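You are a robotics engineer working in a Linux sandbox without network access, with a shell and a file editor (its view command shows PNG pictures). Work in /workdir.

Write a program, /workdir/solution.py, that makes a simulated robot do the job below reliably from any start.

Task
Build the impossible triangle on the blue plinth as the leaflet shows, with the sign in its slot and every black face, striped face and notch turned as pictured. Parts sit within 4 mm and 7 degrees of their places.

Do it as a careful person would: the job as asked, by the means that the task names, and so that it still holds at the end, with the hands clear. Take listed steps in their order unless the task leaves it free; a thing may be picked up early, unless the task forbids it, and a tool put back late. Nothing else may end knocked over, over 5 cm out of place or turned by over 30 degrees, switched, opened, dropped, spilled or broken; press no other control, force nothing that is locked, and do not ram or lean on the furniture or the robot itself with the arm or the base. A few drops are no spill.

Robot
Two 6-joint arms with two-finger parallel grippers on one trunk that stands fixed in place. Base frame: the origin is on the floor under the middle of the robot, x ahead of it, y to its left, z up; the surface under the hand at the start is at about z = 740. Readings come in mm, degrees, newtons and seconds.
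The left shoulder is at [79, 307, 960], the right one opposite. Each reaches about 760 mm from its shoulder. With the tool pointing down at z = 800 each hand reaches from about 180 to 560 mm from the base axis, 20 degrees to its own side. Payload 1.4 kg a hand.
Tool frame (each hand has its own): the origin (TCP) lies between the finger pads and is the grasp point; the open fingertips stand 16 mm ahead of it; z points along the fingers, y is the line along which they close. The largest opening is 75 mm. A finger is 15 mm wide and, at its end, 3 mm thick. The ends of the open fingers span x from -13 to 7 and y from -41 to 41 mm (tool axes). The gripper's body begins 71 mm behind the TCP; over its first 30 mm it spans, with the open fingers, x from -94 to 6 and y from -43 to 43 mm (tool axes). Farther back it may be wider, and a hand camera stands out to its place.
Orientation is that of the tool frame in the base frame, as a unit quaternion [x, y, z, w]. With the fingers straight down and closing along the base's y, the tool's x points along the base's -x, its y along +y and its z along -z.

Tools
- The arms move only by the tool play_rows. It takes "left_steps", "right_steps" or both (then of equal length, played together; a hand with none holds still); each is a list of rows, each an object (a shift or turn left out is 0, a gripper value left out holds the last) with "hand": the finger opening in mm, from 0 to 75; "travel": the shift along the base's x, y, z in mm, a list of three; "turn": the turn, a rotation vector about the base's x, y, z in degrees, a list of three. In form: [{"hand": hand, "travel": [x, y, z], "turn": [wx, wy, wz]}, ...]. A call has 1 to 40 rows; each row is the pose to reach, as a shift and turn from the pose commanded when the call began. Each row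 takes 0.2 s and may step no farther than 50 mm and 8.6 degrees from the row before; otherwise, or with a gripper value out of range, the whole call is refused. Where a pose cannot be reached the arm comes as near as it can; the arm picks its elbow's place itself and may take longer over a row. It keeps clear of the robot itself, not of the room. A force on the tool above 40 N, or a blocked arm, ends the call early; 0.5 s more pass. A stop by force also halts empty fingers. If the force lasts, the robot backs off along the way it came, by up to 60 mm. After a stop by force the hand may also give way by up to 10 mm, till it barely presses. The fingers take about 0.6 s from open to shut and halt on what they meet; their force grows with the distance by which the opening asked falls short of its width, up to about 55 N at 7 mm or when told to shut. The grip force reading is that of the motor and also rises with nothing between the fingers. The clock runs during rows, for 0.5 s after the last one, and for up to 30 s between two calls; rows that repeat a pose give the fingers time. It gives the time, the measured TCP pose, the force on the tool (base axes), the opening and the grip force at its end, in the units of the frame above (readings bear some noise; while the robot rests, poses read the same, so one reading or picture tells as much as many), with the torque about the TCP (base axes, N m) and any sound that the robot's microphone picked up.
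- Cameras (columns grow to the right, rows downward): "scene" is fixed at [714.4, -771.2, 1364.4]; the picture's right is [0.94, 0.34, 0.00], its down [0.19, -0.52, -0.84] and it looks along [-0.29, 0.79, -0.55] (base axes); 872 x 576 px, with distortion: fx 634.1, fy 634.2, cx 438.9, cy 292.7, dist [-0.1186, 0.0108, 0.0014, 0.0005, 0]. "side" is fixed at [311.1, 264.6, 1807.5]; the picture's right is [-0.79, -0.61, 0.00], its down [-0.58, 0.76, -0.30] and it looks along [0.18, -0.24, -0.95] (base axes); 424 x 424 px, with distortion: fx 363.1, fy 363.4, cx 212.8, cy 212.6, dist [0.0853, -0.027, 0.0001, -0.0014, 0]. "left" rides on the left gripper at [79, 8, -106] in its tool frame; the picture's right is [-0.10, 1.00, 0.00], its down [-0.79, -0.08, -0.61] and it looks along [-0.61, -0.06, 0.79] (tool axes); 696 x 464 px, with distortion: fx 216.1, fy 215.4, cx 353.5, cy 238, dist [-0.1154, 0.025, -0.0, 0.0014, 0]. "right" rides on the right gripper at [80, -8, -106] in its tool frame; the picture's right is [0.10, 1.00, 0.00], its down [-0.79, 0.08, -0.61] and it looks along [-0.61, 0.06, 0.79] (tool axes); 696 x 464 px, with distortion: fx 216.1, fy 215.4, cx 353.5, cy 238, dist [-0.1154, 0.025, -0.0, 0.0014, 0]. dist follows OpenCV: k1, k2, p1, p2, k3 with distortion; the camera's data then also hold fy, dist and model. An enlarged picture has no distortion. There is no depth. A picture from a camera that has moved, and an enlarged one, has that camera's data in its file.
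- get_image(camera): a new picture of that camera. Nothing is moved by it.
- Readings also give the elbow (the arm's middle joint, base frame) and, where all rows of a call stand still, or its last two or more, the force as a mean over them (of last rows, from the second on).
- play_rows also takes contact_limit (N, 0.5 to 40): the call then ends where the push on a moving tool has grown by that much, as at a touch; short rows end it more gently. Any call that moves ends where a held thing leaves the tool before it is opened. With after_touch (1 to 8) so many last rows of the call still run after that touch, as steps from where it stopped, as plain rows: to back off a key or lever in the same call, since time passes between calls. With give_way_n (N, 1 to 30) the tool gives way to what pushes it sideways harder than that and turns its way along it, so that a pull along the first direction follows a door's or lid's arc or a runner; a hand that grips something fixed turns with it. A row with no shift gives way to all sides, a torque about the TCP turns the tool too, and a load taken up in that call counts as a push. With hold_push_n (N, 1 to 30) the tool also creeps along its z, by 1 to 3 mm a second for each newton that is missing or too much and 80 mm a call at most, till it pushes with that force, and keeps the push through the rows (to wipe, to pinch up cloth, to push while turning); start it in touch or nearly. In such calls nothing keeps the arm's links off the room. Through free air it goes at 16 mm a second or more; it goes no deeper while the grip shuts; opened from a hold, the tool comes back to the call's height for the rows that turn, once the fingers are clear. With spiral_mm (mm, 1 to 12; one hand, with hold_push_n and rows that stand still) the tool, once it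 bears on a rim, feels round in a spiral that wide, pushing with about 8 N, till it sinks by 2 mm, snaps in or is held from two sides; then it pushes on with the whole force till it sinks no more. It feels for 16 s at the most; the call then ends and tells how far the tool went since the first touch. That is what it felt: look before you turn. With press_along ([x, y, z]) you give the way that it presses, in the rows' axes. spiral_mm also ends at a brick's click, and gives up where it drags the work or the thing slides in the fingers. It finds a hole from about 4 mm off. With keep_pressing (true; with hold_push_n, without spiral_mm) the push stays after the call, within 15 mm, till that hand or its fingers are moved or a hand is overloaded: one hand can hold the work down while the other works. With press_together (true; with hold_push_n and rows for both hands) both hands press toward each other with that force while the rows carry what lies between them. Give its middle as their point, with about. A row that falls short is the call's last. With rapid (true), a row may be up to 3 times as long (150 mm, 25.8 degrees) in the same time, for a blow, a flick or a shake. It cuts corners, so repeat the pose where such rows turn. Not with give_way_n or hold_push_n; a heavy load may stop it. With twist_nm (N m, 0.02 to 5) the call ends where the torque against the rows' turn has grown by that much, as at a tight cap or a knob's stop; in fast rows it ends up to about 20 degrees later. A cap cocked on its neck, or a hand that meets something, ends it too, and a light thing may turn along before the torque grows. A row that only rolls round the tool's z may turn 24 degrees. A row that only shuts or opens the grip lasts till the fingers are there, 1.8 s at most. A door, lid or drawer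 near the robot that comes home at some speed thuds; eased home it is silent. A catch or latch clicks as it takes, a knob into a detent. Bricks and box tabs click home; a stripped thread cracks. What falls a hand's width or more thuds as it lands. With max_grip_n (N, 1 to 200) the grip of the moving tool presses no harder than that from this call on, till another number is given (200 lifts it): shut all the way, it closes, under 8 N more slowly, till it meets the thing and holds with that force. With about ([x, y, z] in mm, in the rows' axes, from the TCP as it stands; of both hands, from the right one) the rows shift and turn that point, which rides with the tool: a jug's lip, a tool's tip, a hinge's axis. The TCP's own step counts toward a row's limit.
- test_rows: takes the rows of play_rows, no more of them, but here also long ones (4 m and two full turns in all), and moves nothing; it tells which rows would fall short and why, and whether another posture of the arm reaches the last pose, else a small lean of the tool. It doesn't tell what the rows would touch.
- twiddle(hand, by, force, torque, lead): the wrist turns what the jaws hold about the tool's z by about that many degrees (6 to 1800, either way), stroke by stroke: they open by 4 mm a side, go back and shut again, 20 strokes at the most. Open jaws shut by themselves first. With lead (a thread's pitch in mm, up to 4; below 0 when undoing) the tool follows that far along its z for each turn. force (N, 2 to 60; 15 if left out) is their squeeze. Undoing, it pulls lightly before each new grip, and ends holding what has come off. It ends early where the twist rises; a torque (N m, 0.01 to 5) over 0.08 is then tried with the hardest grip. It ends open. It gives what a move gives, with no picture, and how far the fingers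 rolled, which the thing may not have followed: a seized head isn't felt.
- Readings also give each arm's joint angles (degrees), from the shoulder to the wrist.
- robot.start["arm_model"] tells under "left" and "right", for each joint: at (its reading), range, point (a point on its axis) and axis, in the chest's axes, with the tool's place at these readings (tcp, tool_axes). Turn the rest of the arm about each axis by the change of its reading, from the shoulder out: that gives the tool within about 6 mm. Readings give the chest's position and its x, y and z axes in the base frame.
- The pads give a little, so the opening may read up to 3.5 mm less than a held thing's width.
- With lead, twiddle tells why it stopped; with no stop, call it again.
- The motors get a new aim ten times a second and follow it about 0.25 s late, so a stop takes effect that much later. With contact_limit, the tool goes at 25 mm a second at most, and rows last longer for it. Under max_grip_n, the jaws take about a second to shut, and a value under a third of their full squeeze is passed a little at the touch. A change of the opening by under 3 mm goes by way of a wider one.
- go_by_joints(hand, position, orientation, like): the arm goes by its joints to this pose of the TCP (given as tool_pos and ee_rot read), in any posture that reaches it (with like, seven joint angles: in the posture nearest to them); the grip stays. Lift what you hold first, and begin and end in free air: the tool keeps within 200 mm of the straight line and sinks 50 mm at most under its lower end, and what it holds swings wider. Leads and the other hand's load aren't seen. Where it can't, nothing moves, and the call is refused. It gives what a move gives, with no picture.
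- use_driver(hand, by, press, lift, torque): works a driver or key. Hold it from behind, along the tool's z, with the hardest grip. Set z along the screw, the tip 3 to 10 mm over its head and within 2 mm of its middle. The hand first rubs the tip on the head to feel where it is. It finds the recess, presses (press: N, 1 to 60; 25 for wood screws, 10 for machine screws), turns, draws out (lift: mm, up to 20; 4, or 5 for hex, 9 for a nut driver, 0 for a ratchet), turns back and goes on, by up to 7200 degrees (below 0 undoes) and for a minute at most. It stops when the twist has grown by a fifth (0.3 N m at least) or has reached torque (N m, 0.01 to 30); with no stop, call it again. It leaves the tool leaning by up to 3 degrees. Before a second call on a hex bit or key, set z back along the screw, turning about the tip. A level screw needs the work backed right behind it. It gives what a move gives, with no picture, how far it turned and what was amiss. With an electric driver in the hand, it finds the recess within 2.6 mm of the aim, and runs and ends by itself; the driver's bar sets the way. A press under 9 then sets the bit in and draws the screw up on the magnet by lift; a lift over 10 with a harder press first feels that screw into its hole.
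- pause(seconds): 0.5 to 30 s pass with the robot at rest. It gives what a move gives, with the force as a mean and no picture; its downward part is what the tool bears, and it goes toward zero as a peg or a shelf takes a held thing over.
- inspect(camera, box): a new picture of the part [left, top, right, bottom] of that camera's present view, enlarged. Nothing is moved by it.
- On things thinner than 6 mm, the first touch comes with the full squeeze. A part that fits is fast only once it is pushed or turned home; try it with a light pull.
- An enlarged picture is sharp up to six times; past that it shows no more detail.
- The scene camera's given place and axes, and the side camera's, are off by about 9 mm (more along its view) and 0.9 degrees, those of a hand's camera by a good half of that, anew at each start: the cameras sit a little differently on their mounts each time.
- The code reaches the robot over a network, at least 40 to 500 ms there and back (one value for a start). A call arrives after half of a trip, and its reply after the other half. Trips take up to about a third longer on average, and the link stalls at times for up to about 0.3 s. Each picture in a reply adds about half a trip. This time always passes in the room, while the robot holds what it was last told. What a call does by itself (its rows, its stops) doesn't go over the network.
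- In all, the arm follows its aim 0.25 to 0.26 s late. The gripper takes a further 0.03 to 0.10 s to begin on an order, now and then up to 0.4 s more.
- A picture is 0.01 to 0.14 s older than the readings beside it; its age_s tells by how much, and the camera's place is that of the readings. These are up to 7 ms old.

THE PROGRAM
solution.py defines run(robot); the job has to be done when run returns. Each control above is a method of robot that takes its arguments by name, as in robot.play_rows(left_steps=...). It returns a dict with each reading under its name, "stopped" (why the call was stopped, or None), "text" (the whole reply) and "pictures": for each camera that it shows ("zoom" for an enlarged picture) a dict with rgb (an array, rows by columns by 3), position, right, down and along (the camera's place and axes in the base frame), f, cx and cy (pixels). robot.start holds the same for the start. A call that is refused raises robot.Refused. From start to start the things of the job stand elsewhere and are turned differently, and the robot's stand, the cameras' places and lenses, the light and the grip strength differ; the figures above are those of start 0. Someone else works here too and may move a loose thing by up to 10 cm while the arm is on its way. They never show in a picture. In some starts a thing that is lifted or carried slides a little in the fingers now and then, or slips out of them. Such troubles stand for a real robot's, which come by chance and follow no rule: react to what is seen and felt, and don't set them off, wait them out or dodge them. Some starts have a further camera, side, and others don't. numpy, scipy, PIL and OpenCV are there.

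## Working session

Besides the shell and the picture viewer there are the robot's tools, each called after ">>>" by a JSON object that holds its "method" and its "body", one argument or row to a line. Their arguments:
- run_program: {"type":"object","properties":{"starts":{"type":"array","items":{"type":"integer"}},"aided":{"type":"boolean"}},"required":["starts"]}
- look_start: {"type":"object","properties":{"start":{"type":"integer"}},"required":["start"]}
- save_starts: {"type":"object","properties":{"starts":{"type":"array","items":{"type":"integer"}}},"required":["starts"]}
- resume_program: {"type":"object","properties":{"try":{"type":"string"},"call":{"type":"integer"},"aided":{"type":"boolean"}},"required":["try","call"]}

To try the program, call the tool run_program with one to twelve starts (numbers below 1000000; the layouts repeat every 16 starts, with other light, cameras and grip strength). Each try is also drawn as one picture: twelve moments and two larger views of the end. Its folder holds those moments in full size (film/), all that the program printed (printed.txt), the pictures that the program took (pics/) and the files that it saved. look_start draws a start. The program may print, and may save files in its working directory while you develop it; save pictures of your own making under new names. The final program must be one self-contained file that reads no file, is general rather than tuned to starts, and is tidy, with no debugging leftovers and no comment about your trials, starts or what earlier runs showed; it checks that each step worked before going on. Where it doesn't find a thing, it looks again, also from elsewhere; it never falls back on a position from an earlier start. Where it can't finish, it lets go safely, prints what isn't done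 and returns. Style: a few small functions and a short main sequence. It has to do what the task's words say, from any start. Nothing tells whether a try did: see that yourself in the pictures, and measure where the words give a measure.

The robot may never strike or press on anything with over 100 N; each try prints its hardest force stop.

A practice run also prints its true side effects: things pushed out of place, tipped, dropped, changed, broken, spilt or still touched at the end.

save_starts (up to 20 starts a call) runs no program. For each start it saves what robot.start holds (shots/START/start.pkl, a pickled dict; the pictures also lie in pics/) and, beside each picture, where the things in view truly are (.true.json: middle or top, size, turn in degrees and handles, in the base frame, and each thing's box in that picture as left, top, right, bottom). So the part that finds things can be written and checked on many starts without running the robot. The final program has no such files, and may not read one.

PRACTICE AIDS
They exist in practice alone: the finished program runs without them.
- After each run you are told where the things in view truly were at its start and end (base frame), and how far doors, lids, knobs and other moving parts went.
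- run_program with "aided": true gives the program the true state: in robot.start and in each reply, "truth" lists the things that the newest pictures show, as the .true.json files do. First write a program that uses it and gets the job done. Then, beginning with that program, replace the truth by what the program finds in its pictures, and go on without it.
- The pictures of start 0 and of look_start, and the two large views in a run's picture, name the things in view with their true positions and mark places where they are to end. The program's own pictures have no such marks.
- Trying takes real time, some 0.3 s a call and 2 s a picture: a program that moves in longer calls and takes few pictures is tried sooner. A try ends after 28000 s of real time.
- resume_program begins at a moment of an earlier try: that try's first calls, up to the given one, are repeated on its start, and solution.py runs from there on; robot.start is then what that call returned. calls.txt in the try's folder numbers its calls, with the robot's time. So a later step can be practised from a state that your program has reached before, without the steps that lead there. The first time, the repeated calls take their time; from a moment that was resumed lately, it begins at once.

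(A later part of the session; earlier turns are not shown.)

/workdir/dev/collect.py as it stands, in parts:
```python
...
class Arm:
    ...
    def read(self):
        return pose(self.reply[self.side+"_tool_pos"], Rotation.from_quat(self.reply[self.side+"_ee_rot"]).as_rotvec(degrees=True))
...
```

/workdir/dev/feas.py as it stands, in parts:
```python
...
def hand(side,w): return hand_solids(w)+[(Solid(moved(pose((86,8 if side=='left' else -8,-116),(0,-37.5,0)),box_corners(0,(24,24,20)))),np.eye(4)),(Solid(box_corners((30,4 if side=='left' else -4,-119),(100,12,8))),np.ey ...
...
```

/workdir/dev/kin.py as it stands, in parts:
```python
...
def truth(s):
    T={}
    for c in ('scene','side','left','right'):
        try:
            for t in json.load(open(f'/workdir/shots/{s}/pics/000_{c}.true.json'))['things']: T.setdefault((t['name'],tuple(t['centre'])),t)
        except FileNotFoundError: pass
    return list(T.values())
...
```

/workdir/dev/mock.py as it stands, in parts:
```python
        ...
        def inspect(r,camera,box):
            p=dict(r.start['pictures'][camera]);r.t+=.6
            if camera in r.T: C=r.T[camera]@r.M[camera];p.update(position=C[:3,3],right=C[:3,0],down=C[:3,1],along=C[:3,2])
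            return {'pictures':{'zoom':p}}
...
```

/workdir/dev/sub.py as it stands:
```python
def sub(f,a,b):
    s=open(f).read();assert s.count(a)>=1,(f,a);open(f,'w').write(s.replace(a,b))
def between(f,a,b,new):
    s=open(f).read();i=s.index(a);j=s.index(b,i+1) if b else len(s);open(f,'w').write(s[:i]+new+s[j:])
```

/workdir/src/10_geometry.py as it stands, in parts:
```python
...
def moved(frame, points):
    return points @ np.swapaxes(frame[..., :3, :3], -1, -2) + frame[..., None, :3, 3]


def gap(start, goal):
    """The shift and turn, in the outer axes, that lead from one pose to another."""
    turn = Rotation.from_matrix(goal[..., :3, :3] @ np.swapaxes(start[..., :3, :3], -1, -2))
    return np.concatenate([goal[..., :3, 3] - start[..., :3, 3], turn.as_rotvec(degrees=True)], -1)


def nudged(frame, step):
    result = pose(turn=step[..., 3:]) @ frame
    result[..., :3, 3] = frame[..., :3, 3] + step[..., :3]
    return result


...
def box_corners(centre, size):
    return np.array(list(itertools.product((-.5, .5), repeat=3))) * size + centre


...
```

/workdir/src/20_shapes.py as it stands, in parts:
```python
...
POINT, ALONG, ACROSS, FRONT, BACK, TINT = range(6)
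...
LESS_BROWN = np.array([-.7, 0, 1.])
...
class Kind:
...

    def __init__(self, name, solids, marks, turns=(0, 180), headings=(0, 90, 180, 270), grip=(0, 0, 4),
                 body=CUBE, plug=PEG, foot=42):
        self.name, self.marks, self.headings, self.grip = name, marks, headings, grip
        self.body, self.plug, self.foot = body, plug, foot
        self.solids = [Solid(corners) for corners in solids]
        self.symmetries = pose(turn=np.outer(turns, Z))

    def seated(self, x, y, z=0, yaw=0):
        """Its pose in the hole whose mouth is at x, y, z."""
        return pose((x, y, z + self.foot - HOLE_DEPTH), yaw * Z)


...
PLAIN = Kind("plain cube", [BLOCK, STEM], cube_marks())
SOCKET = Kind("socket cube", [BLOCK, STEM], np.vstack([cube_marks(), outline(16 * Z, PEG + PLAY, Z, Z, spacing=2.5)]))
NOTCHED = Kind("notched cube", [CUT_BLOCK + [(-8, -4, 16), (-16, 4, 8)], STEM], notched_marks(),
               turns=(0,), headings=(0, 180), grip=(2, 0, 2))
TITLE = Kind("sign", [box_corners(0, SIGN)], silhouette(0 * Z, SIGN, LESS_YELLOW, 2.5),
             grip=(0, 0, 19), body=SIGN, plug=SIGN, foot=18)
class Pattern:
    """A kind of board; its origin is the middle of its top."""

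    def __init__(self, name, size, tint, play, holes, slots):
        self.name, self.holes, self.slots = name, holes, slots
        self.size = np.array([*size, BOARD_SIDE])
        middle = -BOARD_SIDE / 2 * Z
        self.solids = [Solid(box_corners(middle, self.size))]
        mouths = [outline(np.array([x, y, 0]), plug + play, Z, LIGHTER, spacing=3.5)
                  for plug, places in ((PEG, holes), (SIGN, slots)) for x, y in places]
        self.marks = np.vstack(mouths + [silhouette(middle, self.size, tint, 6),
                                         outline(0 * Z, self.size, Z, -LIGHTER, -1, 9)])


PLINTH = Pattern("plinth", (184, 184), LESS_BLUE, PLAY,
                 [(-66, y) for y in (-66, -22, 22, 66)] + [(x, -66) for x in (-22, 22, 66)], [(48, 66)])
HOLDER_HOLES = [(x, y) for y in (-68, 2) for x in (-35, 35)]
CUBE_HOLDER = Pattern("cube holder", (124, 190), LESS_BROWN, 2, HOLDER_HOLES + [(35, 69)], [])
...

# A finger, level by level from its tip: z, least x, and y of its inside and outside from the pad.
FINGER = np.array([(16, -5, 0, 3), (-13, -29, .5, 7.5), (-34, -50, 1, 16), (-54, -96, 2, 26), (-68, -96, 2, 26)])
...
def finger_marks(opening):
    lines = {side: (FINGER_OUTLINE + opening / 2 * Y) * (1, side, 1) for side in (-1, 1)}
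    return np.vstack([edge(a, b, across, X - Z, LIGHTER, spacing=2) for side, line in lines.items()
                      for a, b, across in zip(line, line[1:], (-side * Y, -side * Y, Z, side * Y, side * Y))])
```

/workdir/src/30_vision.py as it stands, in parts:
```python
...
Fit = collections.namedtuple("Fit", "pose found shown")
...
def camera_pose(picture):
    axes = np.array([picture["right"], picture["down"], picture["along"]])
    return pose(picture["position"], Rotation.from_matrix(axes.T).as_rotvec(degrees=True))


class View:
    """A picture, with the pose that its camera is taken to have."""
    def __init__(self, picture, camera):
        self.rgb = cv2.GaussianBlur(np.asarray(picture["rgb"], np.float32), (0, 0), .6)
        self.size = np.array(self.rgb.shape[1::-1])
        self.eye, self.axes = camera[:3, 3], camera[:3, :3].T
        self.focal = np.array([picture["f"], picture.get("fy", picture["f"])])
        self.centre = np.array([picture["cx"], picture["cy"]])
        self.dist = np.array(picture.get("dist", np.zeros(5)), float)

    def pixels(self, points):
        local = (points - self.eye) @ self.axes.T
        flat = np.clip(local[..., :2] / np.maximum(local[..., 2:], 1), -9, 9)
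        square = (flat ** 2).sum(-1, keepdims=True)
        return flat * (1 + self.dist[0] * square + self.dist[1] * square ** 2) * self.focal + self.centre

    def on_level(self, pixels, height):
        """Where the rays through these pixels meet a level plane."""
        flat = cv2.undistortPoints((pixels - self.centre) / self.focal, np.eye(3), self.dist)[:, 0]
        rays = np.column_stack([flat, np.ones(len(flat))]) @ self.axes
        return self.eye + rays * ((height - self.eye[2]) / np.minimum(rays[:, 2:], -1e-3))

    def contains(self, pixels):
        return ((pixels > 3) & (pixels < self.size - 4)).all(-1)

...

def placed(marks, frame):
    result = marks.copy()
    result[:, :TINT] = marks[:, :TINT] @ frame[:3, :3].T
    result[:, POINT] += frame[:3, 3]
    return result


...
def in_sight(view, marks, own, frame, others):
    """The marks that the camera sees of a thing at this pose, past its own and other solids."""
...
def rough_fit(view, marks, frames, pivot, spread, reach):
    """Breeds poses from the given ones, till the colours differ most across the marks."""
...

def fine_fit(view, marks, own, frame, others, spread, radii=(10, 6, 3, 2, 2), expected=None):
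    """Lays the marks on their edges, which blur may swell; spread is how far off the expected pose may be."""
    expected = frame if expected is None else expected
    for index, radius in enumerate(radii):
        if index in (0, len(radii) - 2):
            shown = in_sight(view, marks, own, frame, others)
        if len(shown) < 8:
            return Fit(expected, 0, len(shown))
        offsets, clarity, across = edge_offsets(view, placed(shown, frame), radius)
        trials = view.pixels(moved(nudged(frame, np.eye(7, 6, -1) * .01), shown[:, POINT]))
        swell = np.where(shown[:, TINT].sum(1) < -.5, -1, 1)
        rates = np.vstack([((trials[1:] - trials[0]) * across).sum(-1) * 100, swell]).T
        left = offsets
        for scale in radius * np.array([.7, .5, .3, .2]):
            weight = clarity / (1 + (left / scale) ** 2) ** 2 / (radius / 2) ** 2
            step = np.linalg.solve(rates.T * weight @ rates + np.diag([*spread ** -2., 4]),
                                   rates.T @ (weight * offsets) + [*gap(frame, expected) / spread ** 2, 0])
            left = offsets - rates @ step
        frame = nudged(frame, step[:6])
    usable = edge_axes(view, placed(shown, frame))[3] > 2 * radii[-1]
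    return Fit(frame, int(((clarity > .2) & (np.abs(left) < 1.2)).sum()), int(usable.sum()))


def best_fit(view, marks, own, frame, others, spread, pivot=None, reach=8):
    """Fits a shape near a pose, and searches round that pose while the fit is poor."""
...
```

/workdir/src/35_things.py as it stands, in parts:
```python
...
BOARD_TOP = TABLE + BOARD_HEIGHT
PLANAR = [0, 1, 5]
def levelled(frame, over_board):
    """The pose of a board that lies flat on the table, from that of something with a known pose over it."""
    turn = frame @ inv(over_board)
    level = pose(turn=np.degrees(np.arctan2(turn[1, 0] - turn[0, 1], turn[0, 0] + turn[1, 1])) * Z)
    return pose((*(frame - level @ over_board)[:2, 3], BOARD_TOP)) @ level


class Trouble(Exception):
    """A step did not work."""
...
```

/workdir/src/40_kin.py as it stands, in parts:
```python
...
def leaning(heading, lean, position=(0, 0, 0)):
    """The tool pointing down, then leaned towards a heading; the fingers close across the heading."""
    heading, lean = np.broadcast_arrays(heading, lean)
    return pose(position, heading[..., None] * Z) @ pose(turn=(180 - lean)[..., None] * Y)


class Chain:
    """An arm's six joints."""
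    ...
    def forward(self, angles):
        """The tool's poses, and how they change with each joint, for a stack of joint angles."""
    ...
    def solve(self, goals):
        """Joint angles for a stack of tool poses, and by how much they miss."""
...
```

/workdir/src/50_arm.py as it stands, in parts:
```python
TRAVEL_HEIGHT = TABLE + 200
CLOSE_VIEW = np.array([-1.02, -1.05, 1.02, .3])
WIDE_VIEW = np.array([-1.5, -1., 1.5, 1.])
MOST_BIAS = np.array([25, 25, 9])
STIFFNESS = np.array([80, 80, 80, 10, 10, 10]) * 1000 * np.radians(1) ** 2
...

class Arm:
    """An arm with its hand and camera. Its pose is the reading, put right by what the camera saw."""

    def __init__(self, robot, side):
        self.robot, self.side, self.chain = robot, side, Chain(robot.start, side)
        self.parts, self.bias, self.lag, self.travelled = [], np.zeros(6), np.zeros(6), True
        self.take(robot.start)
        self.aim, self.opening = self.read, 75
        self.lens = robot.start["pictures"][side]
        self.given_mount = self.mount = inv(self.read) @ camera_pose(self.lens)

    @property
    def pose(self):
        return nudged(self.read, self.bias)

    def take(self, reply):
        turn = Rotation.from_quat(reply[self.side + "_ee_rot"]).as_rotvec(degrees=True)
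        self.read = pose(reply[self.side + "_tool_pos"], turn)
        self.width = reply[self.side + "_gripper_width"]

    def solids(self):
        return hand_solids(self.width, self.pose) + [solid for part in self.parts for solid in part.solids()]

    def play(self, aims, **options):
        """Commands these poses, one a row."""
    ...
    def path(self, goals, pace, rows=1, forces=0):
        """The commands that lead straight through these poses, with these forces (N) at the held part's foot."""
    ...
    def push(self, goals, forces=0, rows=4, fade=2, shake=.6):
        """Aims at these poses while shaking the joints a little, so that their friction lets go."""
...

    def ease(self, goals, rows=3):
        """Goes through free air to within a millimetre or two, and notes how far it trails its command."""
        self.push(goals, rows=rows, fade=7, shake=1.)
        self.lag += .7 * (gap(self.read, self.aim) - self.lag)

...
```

View /workdir/view/a.png

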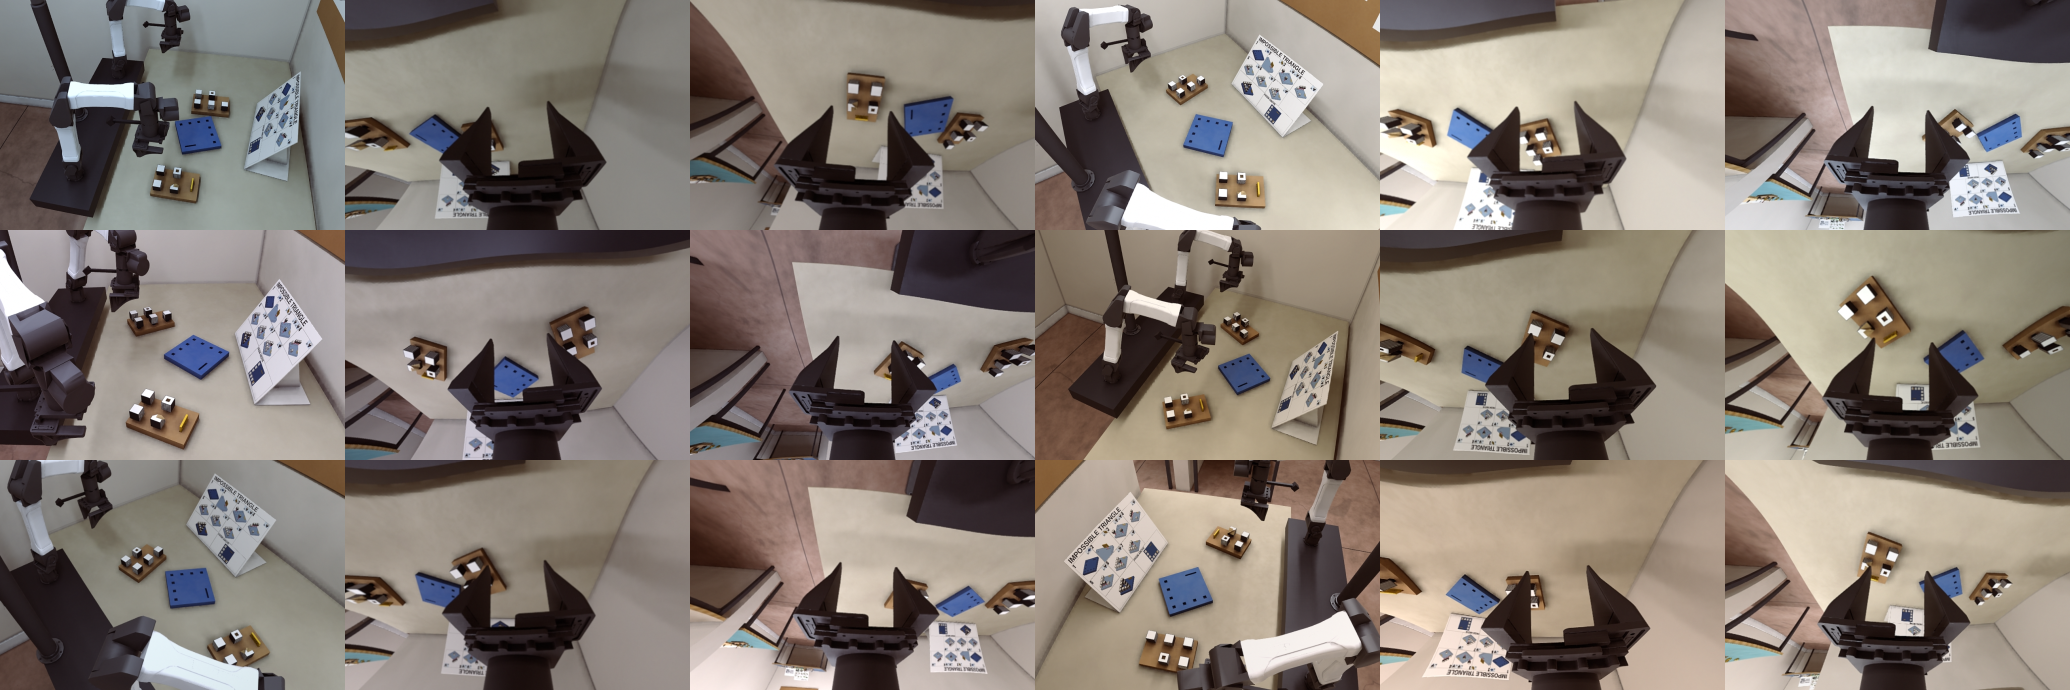

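```bash
cd /workdir && cp -r src /tmp/src_015 && python3 - <<'E'
import sys;sys.path.insert(0,'dev')
from sub import *
# revert swell
f='src/30_vision.py'
sub(f,'''        swell = np.where(shown[:, TINT].sum(1) < -.5, -1, 1)
        rates = np.vstack([((trials[1:] - trials[0]) * across).sum(-1) * 100, swell]).T
''','''        rates = ((trials[1:] - trials[0]) * across).sum(-1).T * 100
''')
sub(f,"np.diag([*spread ** -2., 4])","np.diag(spread ** -2.)");sub(f,"[*gap(frame, expected) / spread ** 2, 0]","gap(frame, expected) / spread ** 2")
sub(f,"step[:6]","step");sub(f,"Lays the marks on their edges, which blur may swell; spread is how far off the expected pose may be.","Lays the marks on their edges; spread tells how far from the given pose the thing may be.")
sub(f,", expected=None):",'):');sub(f,"expected = frame if expected is None else expected","expected = frame")
between(f,"    def on_level(","    def contains(","")
sub(f,'''def placed(marks''','''class Camera:
    """A fixed camera."""

    def __init__(self, robot, name):
        self.robot, self.name, self.lens = robot, name, robot.start["pictures"][name]

    def place(self, picture=None):
        return camera_pose(picture or self.lens)

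    def view(self, box=None):
        if box is None:
            picture = self.robot.get_image(camera=self.name)["pictures"][self.name]
        else:
            height, width = np.shape(self.lens["rgb"])[:2]
            box = np.clip(box, [0, 0, 30, 30], [width - 30, height - 30, width, height]).round().astype(int).tolist()
            picture = self.robot.inspect(camera=self.name, box=box)["pictures"]["zoom"]
        return View(picture, self.place(picture))

    def close_up(self, frame, size):
        """An enlarged view of a box of this size round a pose."""
        pixels = View(self.lens, self.place()).pixels(moved(frame, box_corners(0, size)))
        return self.view([*pixels.min(0), *pixels.max(0)])


def placed(marks''')
f='src/20_shapes.py'
sub(f,"turns=(0, 180), headings=(0, 90, 180, 270), grip=(0, 0, 4),\n                 body","turns=(0, 180), grip=(0, 0, 4), body")
sub(f,"self.name, self.marks, self.headings, self.grip = name, marks, headings, grip","self.name, self.marks, self.grip = name, marks, grip")
sub(f,"turns=(0,), headings=(0, 180), grip=(2, 0, 2))","turns=(0,), grip=(0, 0, 0))")
sub(f,'''    """A kind of board; its origin is the middle of its top."""

    def __init__(self, name, size, tint, play, holes, slots):
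        self.name, self.holes, self.slots = name, holes, slots
''','''    """A kind of board; its origin is the middle of its top."""

    def __init__(self, name, size, tint, play, holes, slots=()):
        self.name, self.tint, self.holes = name, tint, holes
''')
between(f,"HOLDER_HOLES =","# A finger",'''HOLDER = Pattern("holder", (124, 190), LESS_BROWN, 2, [(x, y) for y in (-68, 2) for x in (-35, 35)])
HOLDER_SEATS = [([PLAIN, SOCKET, NOTCHED], x, y) for x, y in HOLDER.holes + [(35, 69)]] + [([TITLE], 0, 69)]

''')
f='src/50_arm.py'
sub(f,"WIDE_VIEW = np.array([-1.5, -1., 1.5, 1.])\n","")
between(f,"class Arm:","    @property",'''class Arm(Camera):
    """An arm with its hand and camera. Its pose is the reading, put right by what the camera saw."""

    def __init__(self, robot, name):
        super().__init__(robot, name)
        self.chain, self.parts, self.bias, self.lag = Chain(robot.start, name), [], np.zeros(6), np.zeros(6)
        self.take(robot.start)
        self.aim, self.opening, self.travelled, self.parked = self.read, 75, True, False
        self.given_mount = self.mount = inv(self.read) @ camera_pose(self.lens)

''')
sub(f,"self.side","self.name")
between(f,"    def ease(",None,'''    def ease(self, goal):
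        """Goes through free air to within a millimetre or two, and notes how far it trails its command."""
        self.push([goal], rows=2, fade=7, shake=1.)
        lag = gap(self.read, self.aim)
        if norm((lag - self.lag)[:3]) > 11:
            raise Trouble(f"something is in the way of the {self.name} hand")
        self.lag += .7 * (lag - self.lag)

    def travel(self, goal):
        """Goes up, across by the joints, and gently down to a pose."""
        ends = np.array([self.pose, goal])
        ends[:, 2, 3] = np.maximum(ends[:, 2, 3], TRAVEL_HEIGHT)
        start, end = self.chain.solve(nudged(ends, -self.bias))[0]
        shares = (1 - np.cos(np.linspace(0, np.pi, int(np.abs(end - start).max() / 8) + 4))) / 2
        across = nudged(self.chain.forward(start + np.outer(shares, end - start))[0], self.bias)
        self.travelled, self.parked = True, False
        aims = self.path([*across, *nudged(ends[1], np.linspace(0, gap(ends[1], goal), 6)[1:])], 40)
        self.play(aims + aims[-1:] * 3)
        self.lag += .5 * (gap(self.read, self.aim) - self.lag)

    def park(self):
        """Goes to its own side, from where its camera overlooks the table."""
        if not self.parked:
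            x, y, _ = self.chain.points[0]
            self.travel(leaning(0, 20, (x + 230, 1.3 * y, TRAVEL_HEIGHT + 60)))
            self.parked = True

    def place(self, picture=None):
        if picture:
            self.read = camera_pose(picture) @ inv(self.given_mount)
        return self.pose @ self.mount

    def view_ahead(self):
        return self.view(AHEAD * self.lens["f"] + 2 * [self.lens["cx"], self.lens["cy"]])

    def calibrate(self):
        """Finds from the fingers in its picture where the camera truly sits on the hand."""
        view = self.view_ahead()
        fit = best_fit(view, finger_marks(self.width), [], self.pose, [], np.repeat([6, .4], 3), view.eye, 5)
        if fit.share < .5:
            raise Trouble(f"the {self.name} camera does not show the fingers")
        self.mount = inv(fit.pose) @ self.place()

    def look(self, board):
        """Finds a board in a new picture. It lies level, which tells the hand's true height and lean."""
        view = self.view_ahead()
        fit = best_fit(view, board.marks(), board.solids(np.eye(4)), board.pose, self.solids(),
                       np.repeat([6, 2.5], 3), view.eye, 12)
        if fit.share < .55 or fit.found < 40:
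            raise Trouble(f"the {board.pattern.name} is not where it was")
        over_board = inv(fit.pose) @ self.pose
        bias = gap(self.read, board.pose @ over_board)
        bias[PLANAR] = np.clip(bias[PLANAR], -MOST_BIAS, MOST_BIAS) if self.travelled else self.bias[PLANAR]
        board.pose = levelled(nudged(self.read, bias), over_board)
        self.bias, self.travelled = gap(self.read, board.pose @ over_board), False
        view.move_to(self.place())
        return view
''')
sub(f,"CLOSE_VIEW","AHEAD")
f='src/30_vision.py'
sub(f,'''        self.eye, self.axes = camera[:3, 3], camera[:3, :3].T
''','')
sub(f,'''np.zeros(5)), float)
''','''np.zeros(5)), float)
        self.move_to(camera)

    def move_to(self, camera):
        self.eye, self.axes = camera[:3, 3], camera[:3, :3].T
''')
E
cat > src/38_search.py <<'E'
# ---------------------------------------------------------------- searching

def coloured_spots(view, pattern):
    """The places on the table that have a board's colour, the likeliest first."""
    grid = np.stack(np.meshgrid(np.arange(150, 780, 8), np.arange(-600, 600, 8), BOARD_TOP), -1)[:, :, 0]
    pixels = view.pixels(grid)
    colours, seen = view.colours(pixels), view.contains(pixels)
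    if not seen.any():
        return []
    colours /= np.percentile(colours[seen], 65, axis=0) + 1
    hue = (colours[..., 2] - colours[..., 0]) / (colours.sum(-1) + .5) * np.sign(pattern.tint[0])
    share = cv2.GaussianBlur(np.float32(seen & (hue > .08)), (0, 0), 6, borderType=cv2.BORDER_CONSTANT)
    peaks = (share == cv2.dilate(share, np.ones((25, 25)))) & (share > .15)
    return grid[peaks][np.argsort(-share[peaks])][:4]


def fit_any_turn(view, board, spot, others):
    """Fits a board that lies near a spot, however it is turned."""
    marks, own, fits = board.marks(), board.solids(np.eye(4)), []
    for frame in pose(spot, np.outer(np.arange(0, 360, 30), Z)):
        shown = in_sight(view, marks, own, frame, others)
        if len(shown) > 40:
            frame = rough_fit(view, shown, frame[None], spot, np.array([20, 20, 0, 0, 0, 12]), 16)
            fits.append(fine_fit(view, marks, own, frame, others, np.repeat([20., 4], 3), (14, 10, 6, 3, 2, 2)))
    best = max(fits, key=lambda fit: fit.score, default=Fit(pose(spot), 0, 0))
    twins = best.pose @ pose(turn=np.outer(np.arange(0, 360, 90), Z))
    return max((best_fit(view, marks, own, twin, others, np.repeat([4., 1.5], 3)) for twin in twins), key=lambda fit: fit.score)


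def identify(view, board, kinds, x, y, others):
    """The kind and pose of the part that stands at a place on a board, or None."""
    guesses = [(kind, kind.seated(x, y, 0, yaw)) for kind in kinds for yaw in range(0, 360 // len(kind.symmetries), 90)]
    fits = [fine_fit(view, kind.marks, [(solid, np.eye(4)) for solid in kind.solids], board.pose @ local, others,
                     np.repeat([1., 2], 3), (5, 3, 2, 2)) for kind, local in guesses]
    best = int(np.argmax([fit.score for fit in fits]))
    return guesses[best] if fits[best].share > .5 else None
E
cat > dev/surv.py <<'E'
import sys,glob,time;sys.path.insert(0,'dev')
from kin import start,truth
exec('\n'.join(open(f).read() for f in sorted(glob.glob('src/[1-3]*.py'))))
np.set_printoptions(precision=0,suppress=True)
for s in map(int,sys.argv[2:]):
    S=start(s);T=truth(s);T=T if isinstance(T,list) else T['things'];T=[t for t in T if 'holder' in t['name'] or t['name']=='plinth']
    for c in sys.argv[1].split(','):
        if c not in S['pictures']: continue
        p=S['pictures'][c];v=View(p,camera_pose(p));o=[]
        for pat in(PLINTH,HOLDER):
            for spot in coloured_spots(v,pat):
                t=min(T,key=lambda t:norm(spot-t['centre']));o.append('%s %s%.0f'%(pat.name[0],t['name'][0],norm((spot-t['centre'])[:2])))
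        print(s,c,o)
E
python3 dev/surv.py scene,side $(seq 0 15)
```

```text
0 scene ['p p24', 'h s26', 'h c69', 'h s393', 'h c251']
0 side ['p p11', 'h s15', 'h c18', 'h s250']
1 scene ['p p28', 'h s50', 'h c49', 'h s305']
1 side ['p p11', 'h s26', 'h c21', 'h s265']
2 scene ['p p7', 'h s30', 'h c30', 'h c255']
2 side ['p p12', 'h s30', 'h c9']
3 scene ['p p4', 'h s32', 'h c28', 'h c235']
3 side ['p p15', 'h s26', 'h c14']
4 scene ['p p28', 'h s8', 'h c29']
4 side ['p p14', 'h s30', 'h c21']
5 scene ['p p37', 'h s45', 'h c74']
5 side ['p p7', 'h s27', 'h c10']
6 scene ['p p39', 'h s23', 'h c38']
6 side ['p p18', 'h s19', 'h c16']
7 scene ['p p30', 'h s43', 'h c21', 'h c334', 'h s228']
7 side ['p p18', 'h s29', 'h c9', 'h s268']
8 scene ['p p11', 'h s15', 'h c32']
8 side ['p p6', 'h s25', 'h c14']
9 scene ['p p58', 'h s23', 'h c36']
9 side ['p p1', 'h s34', 'h c10']
10 scene ['p p16', 'h s44', 'h c2']
10 side ['p p7', 'h s33', 'h c10']
11 scene ['p p28', 'h s16', 'h c50', 'h s291']
11 side ['p p7', 'h c11', 'h s30']
12 scene ['p p56', 'h s40', 'h c19']
12 side ['p p9', 'h s42', 'h c16', 'h s187']
13 scene ['p p36', 'h s37', 'h c80', 'h p392', 'h c293']
13 side ['p p9', 'h s16', 'h c8']
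14 scene ['p p15', 'h s19', 'h c15', 'h s301']
14 side ['p p11', 'h s33', 'h c23']
15 scene ['p p16', 'h s6', 'h c47']
15 side ['p p8', 'p c326', 'h s17', 'h c3']
```

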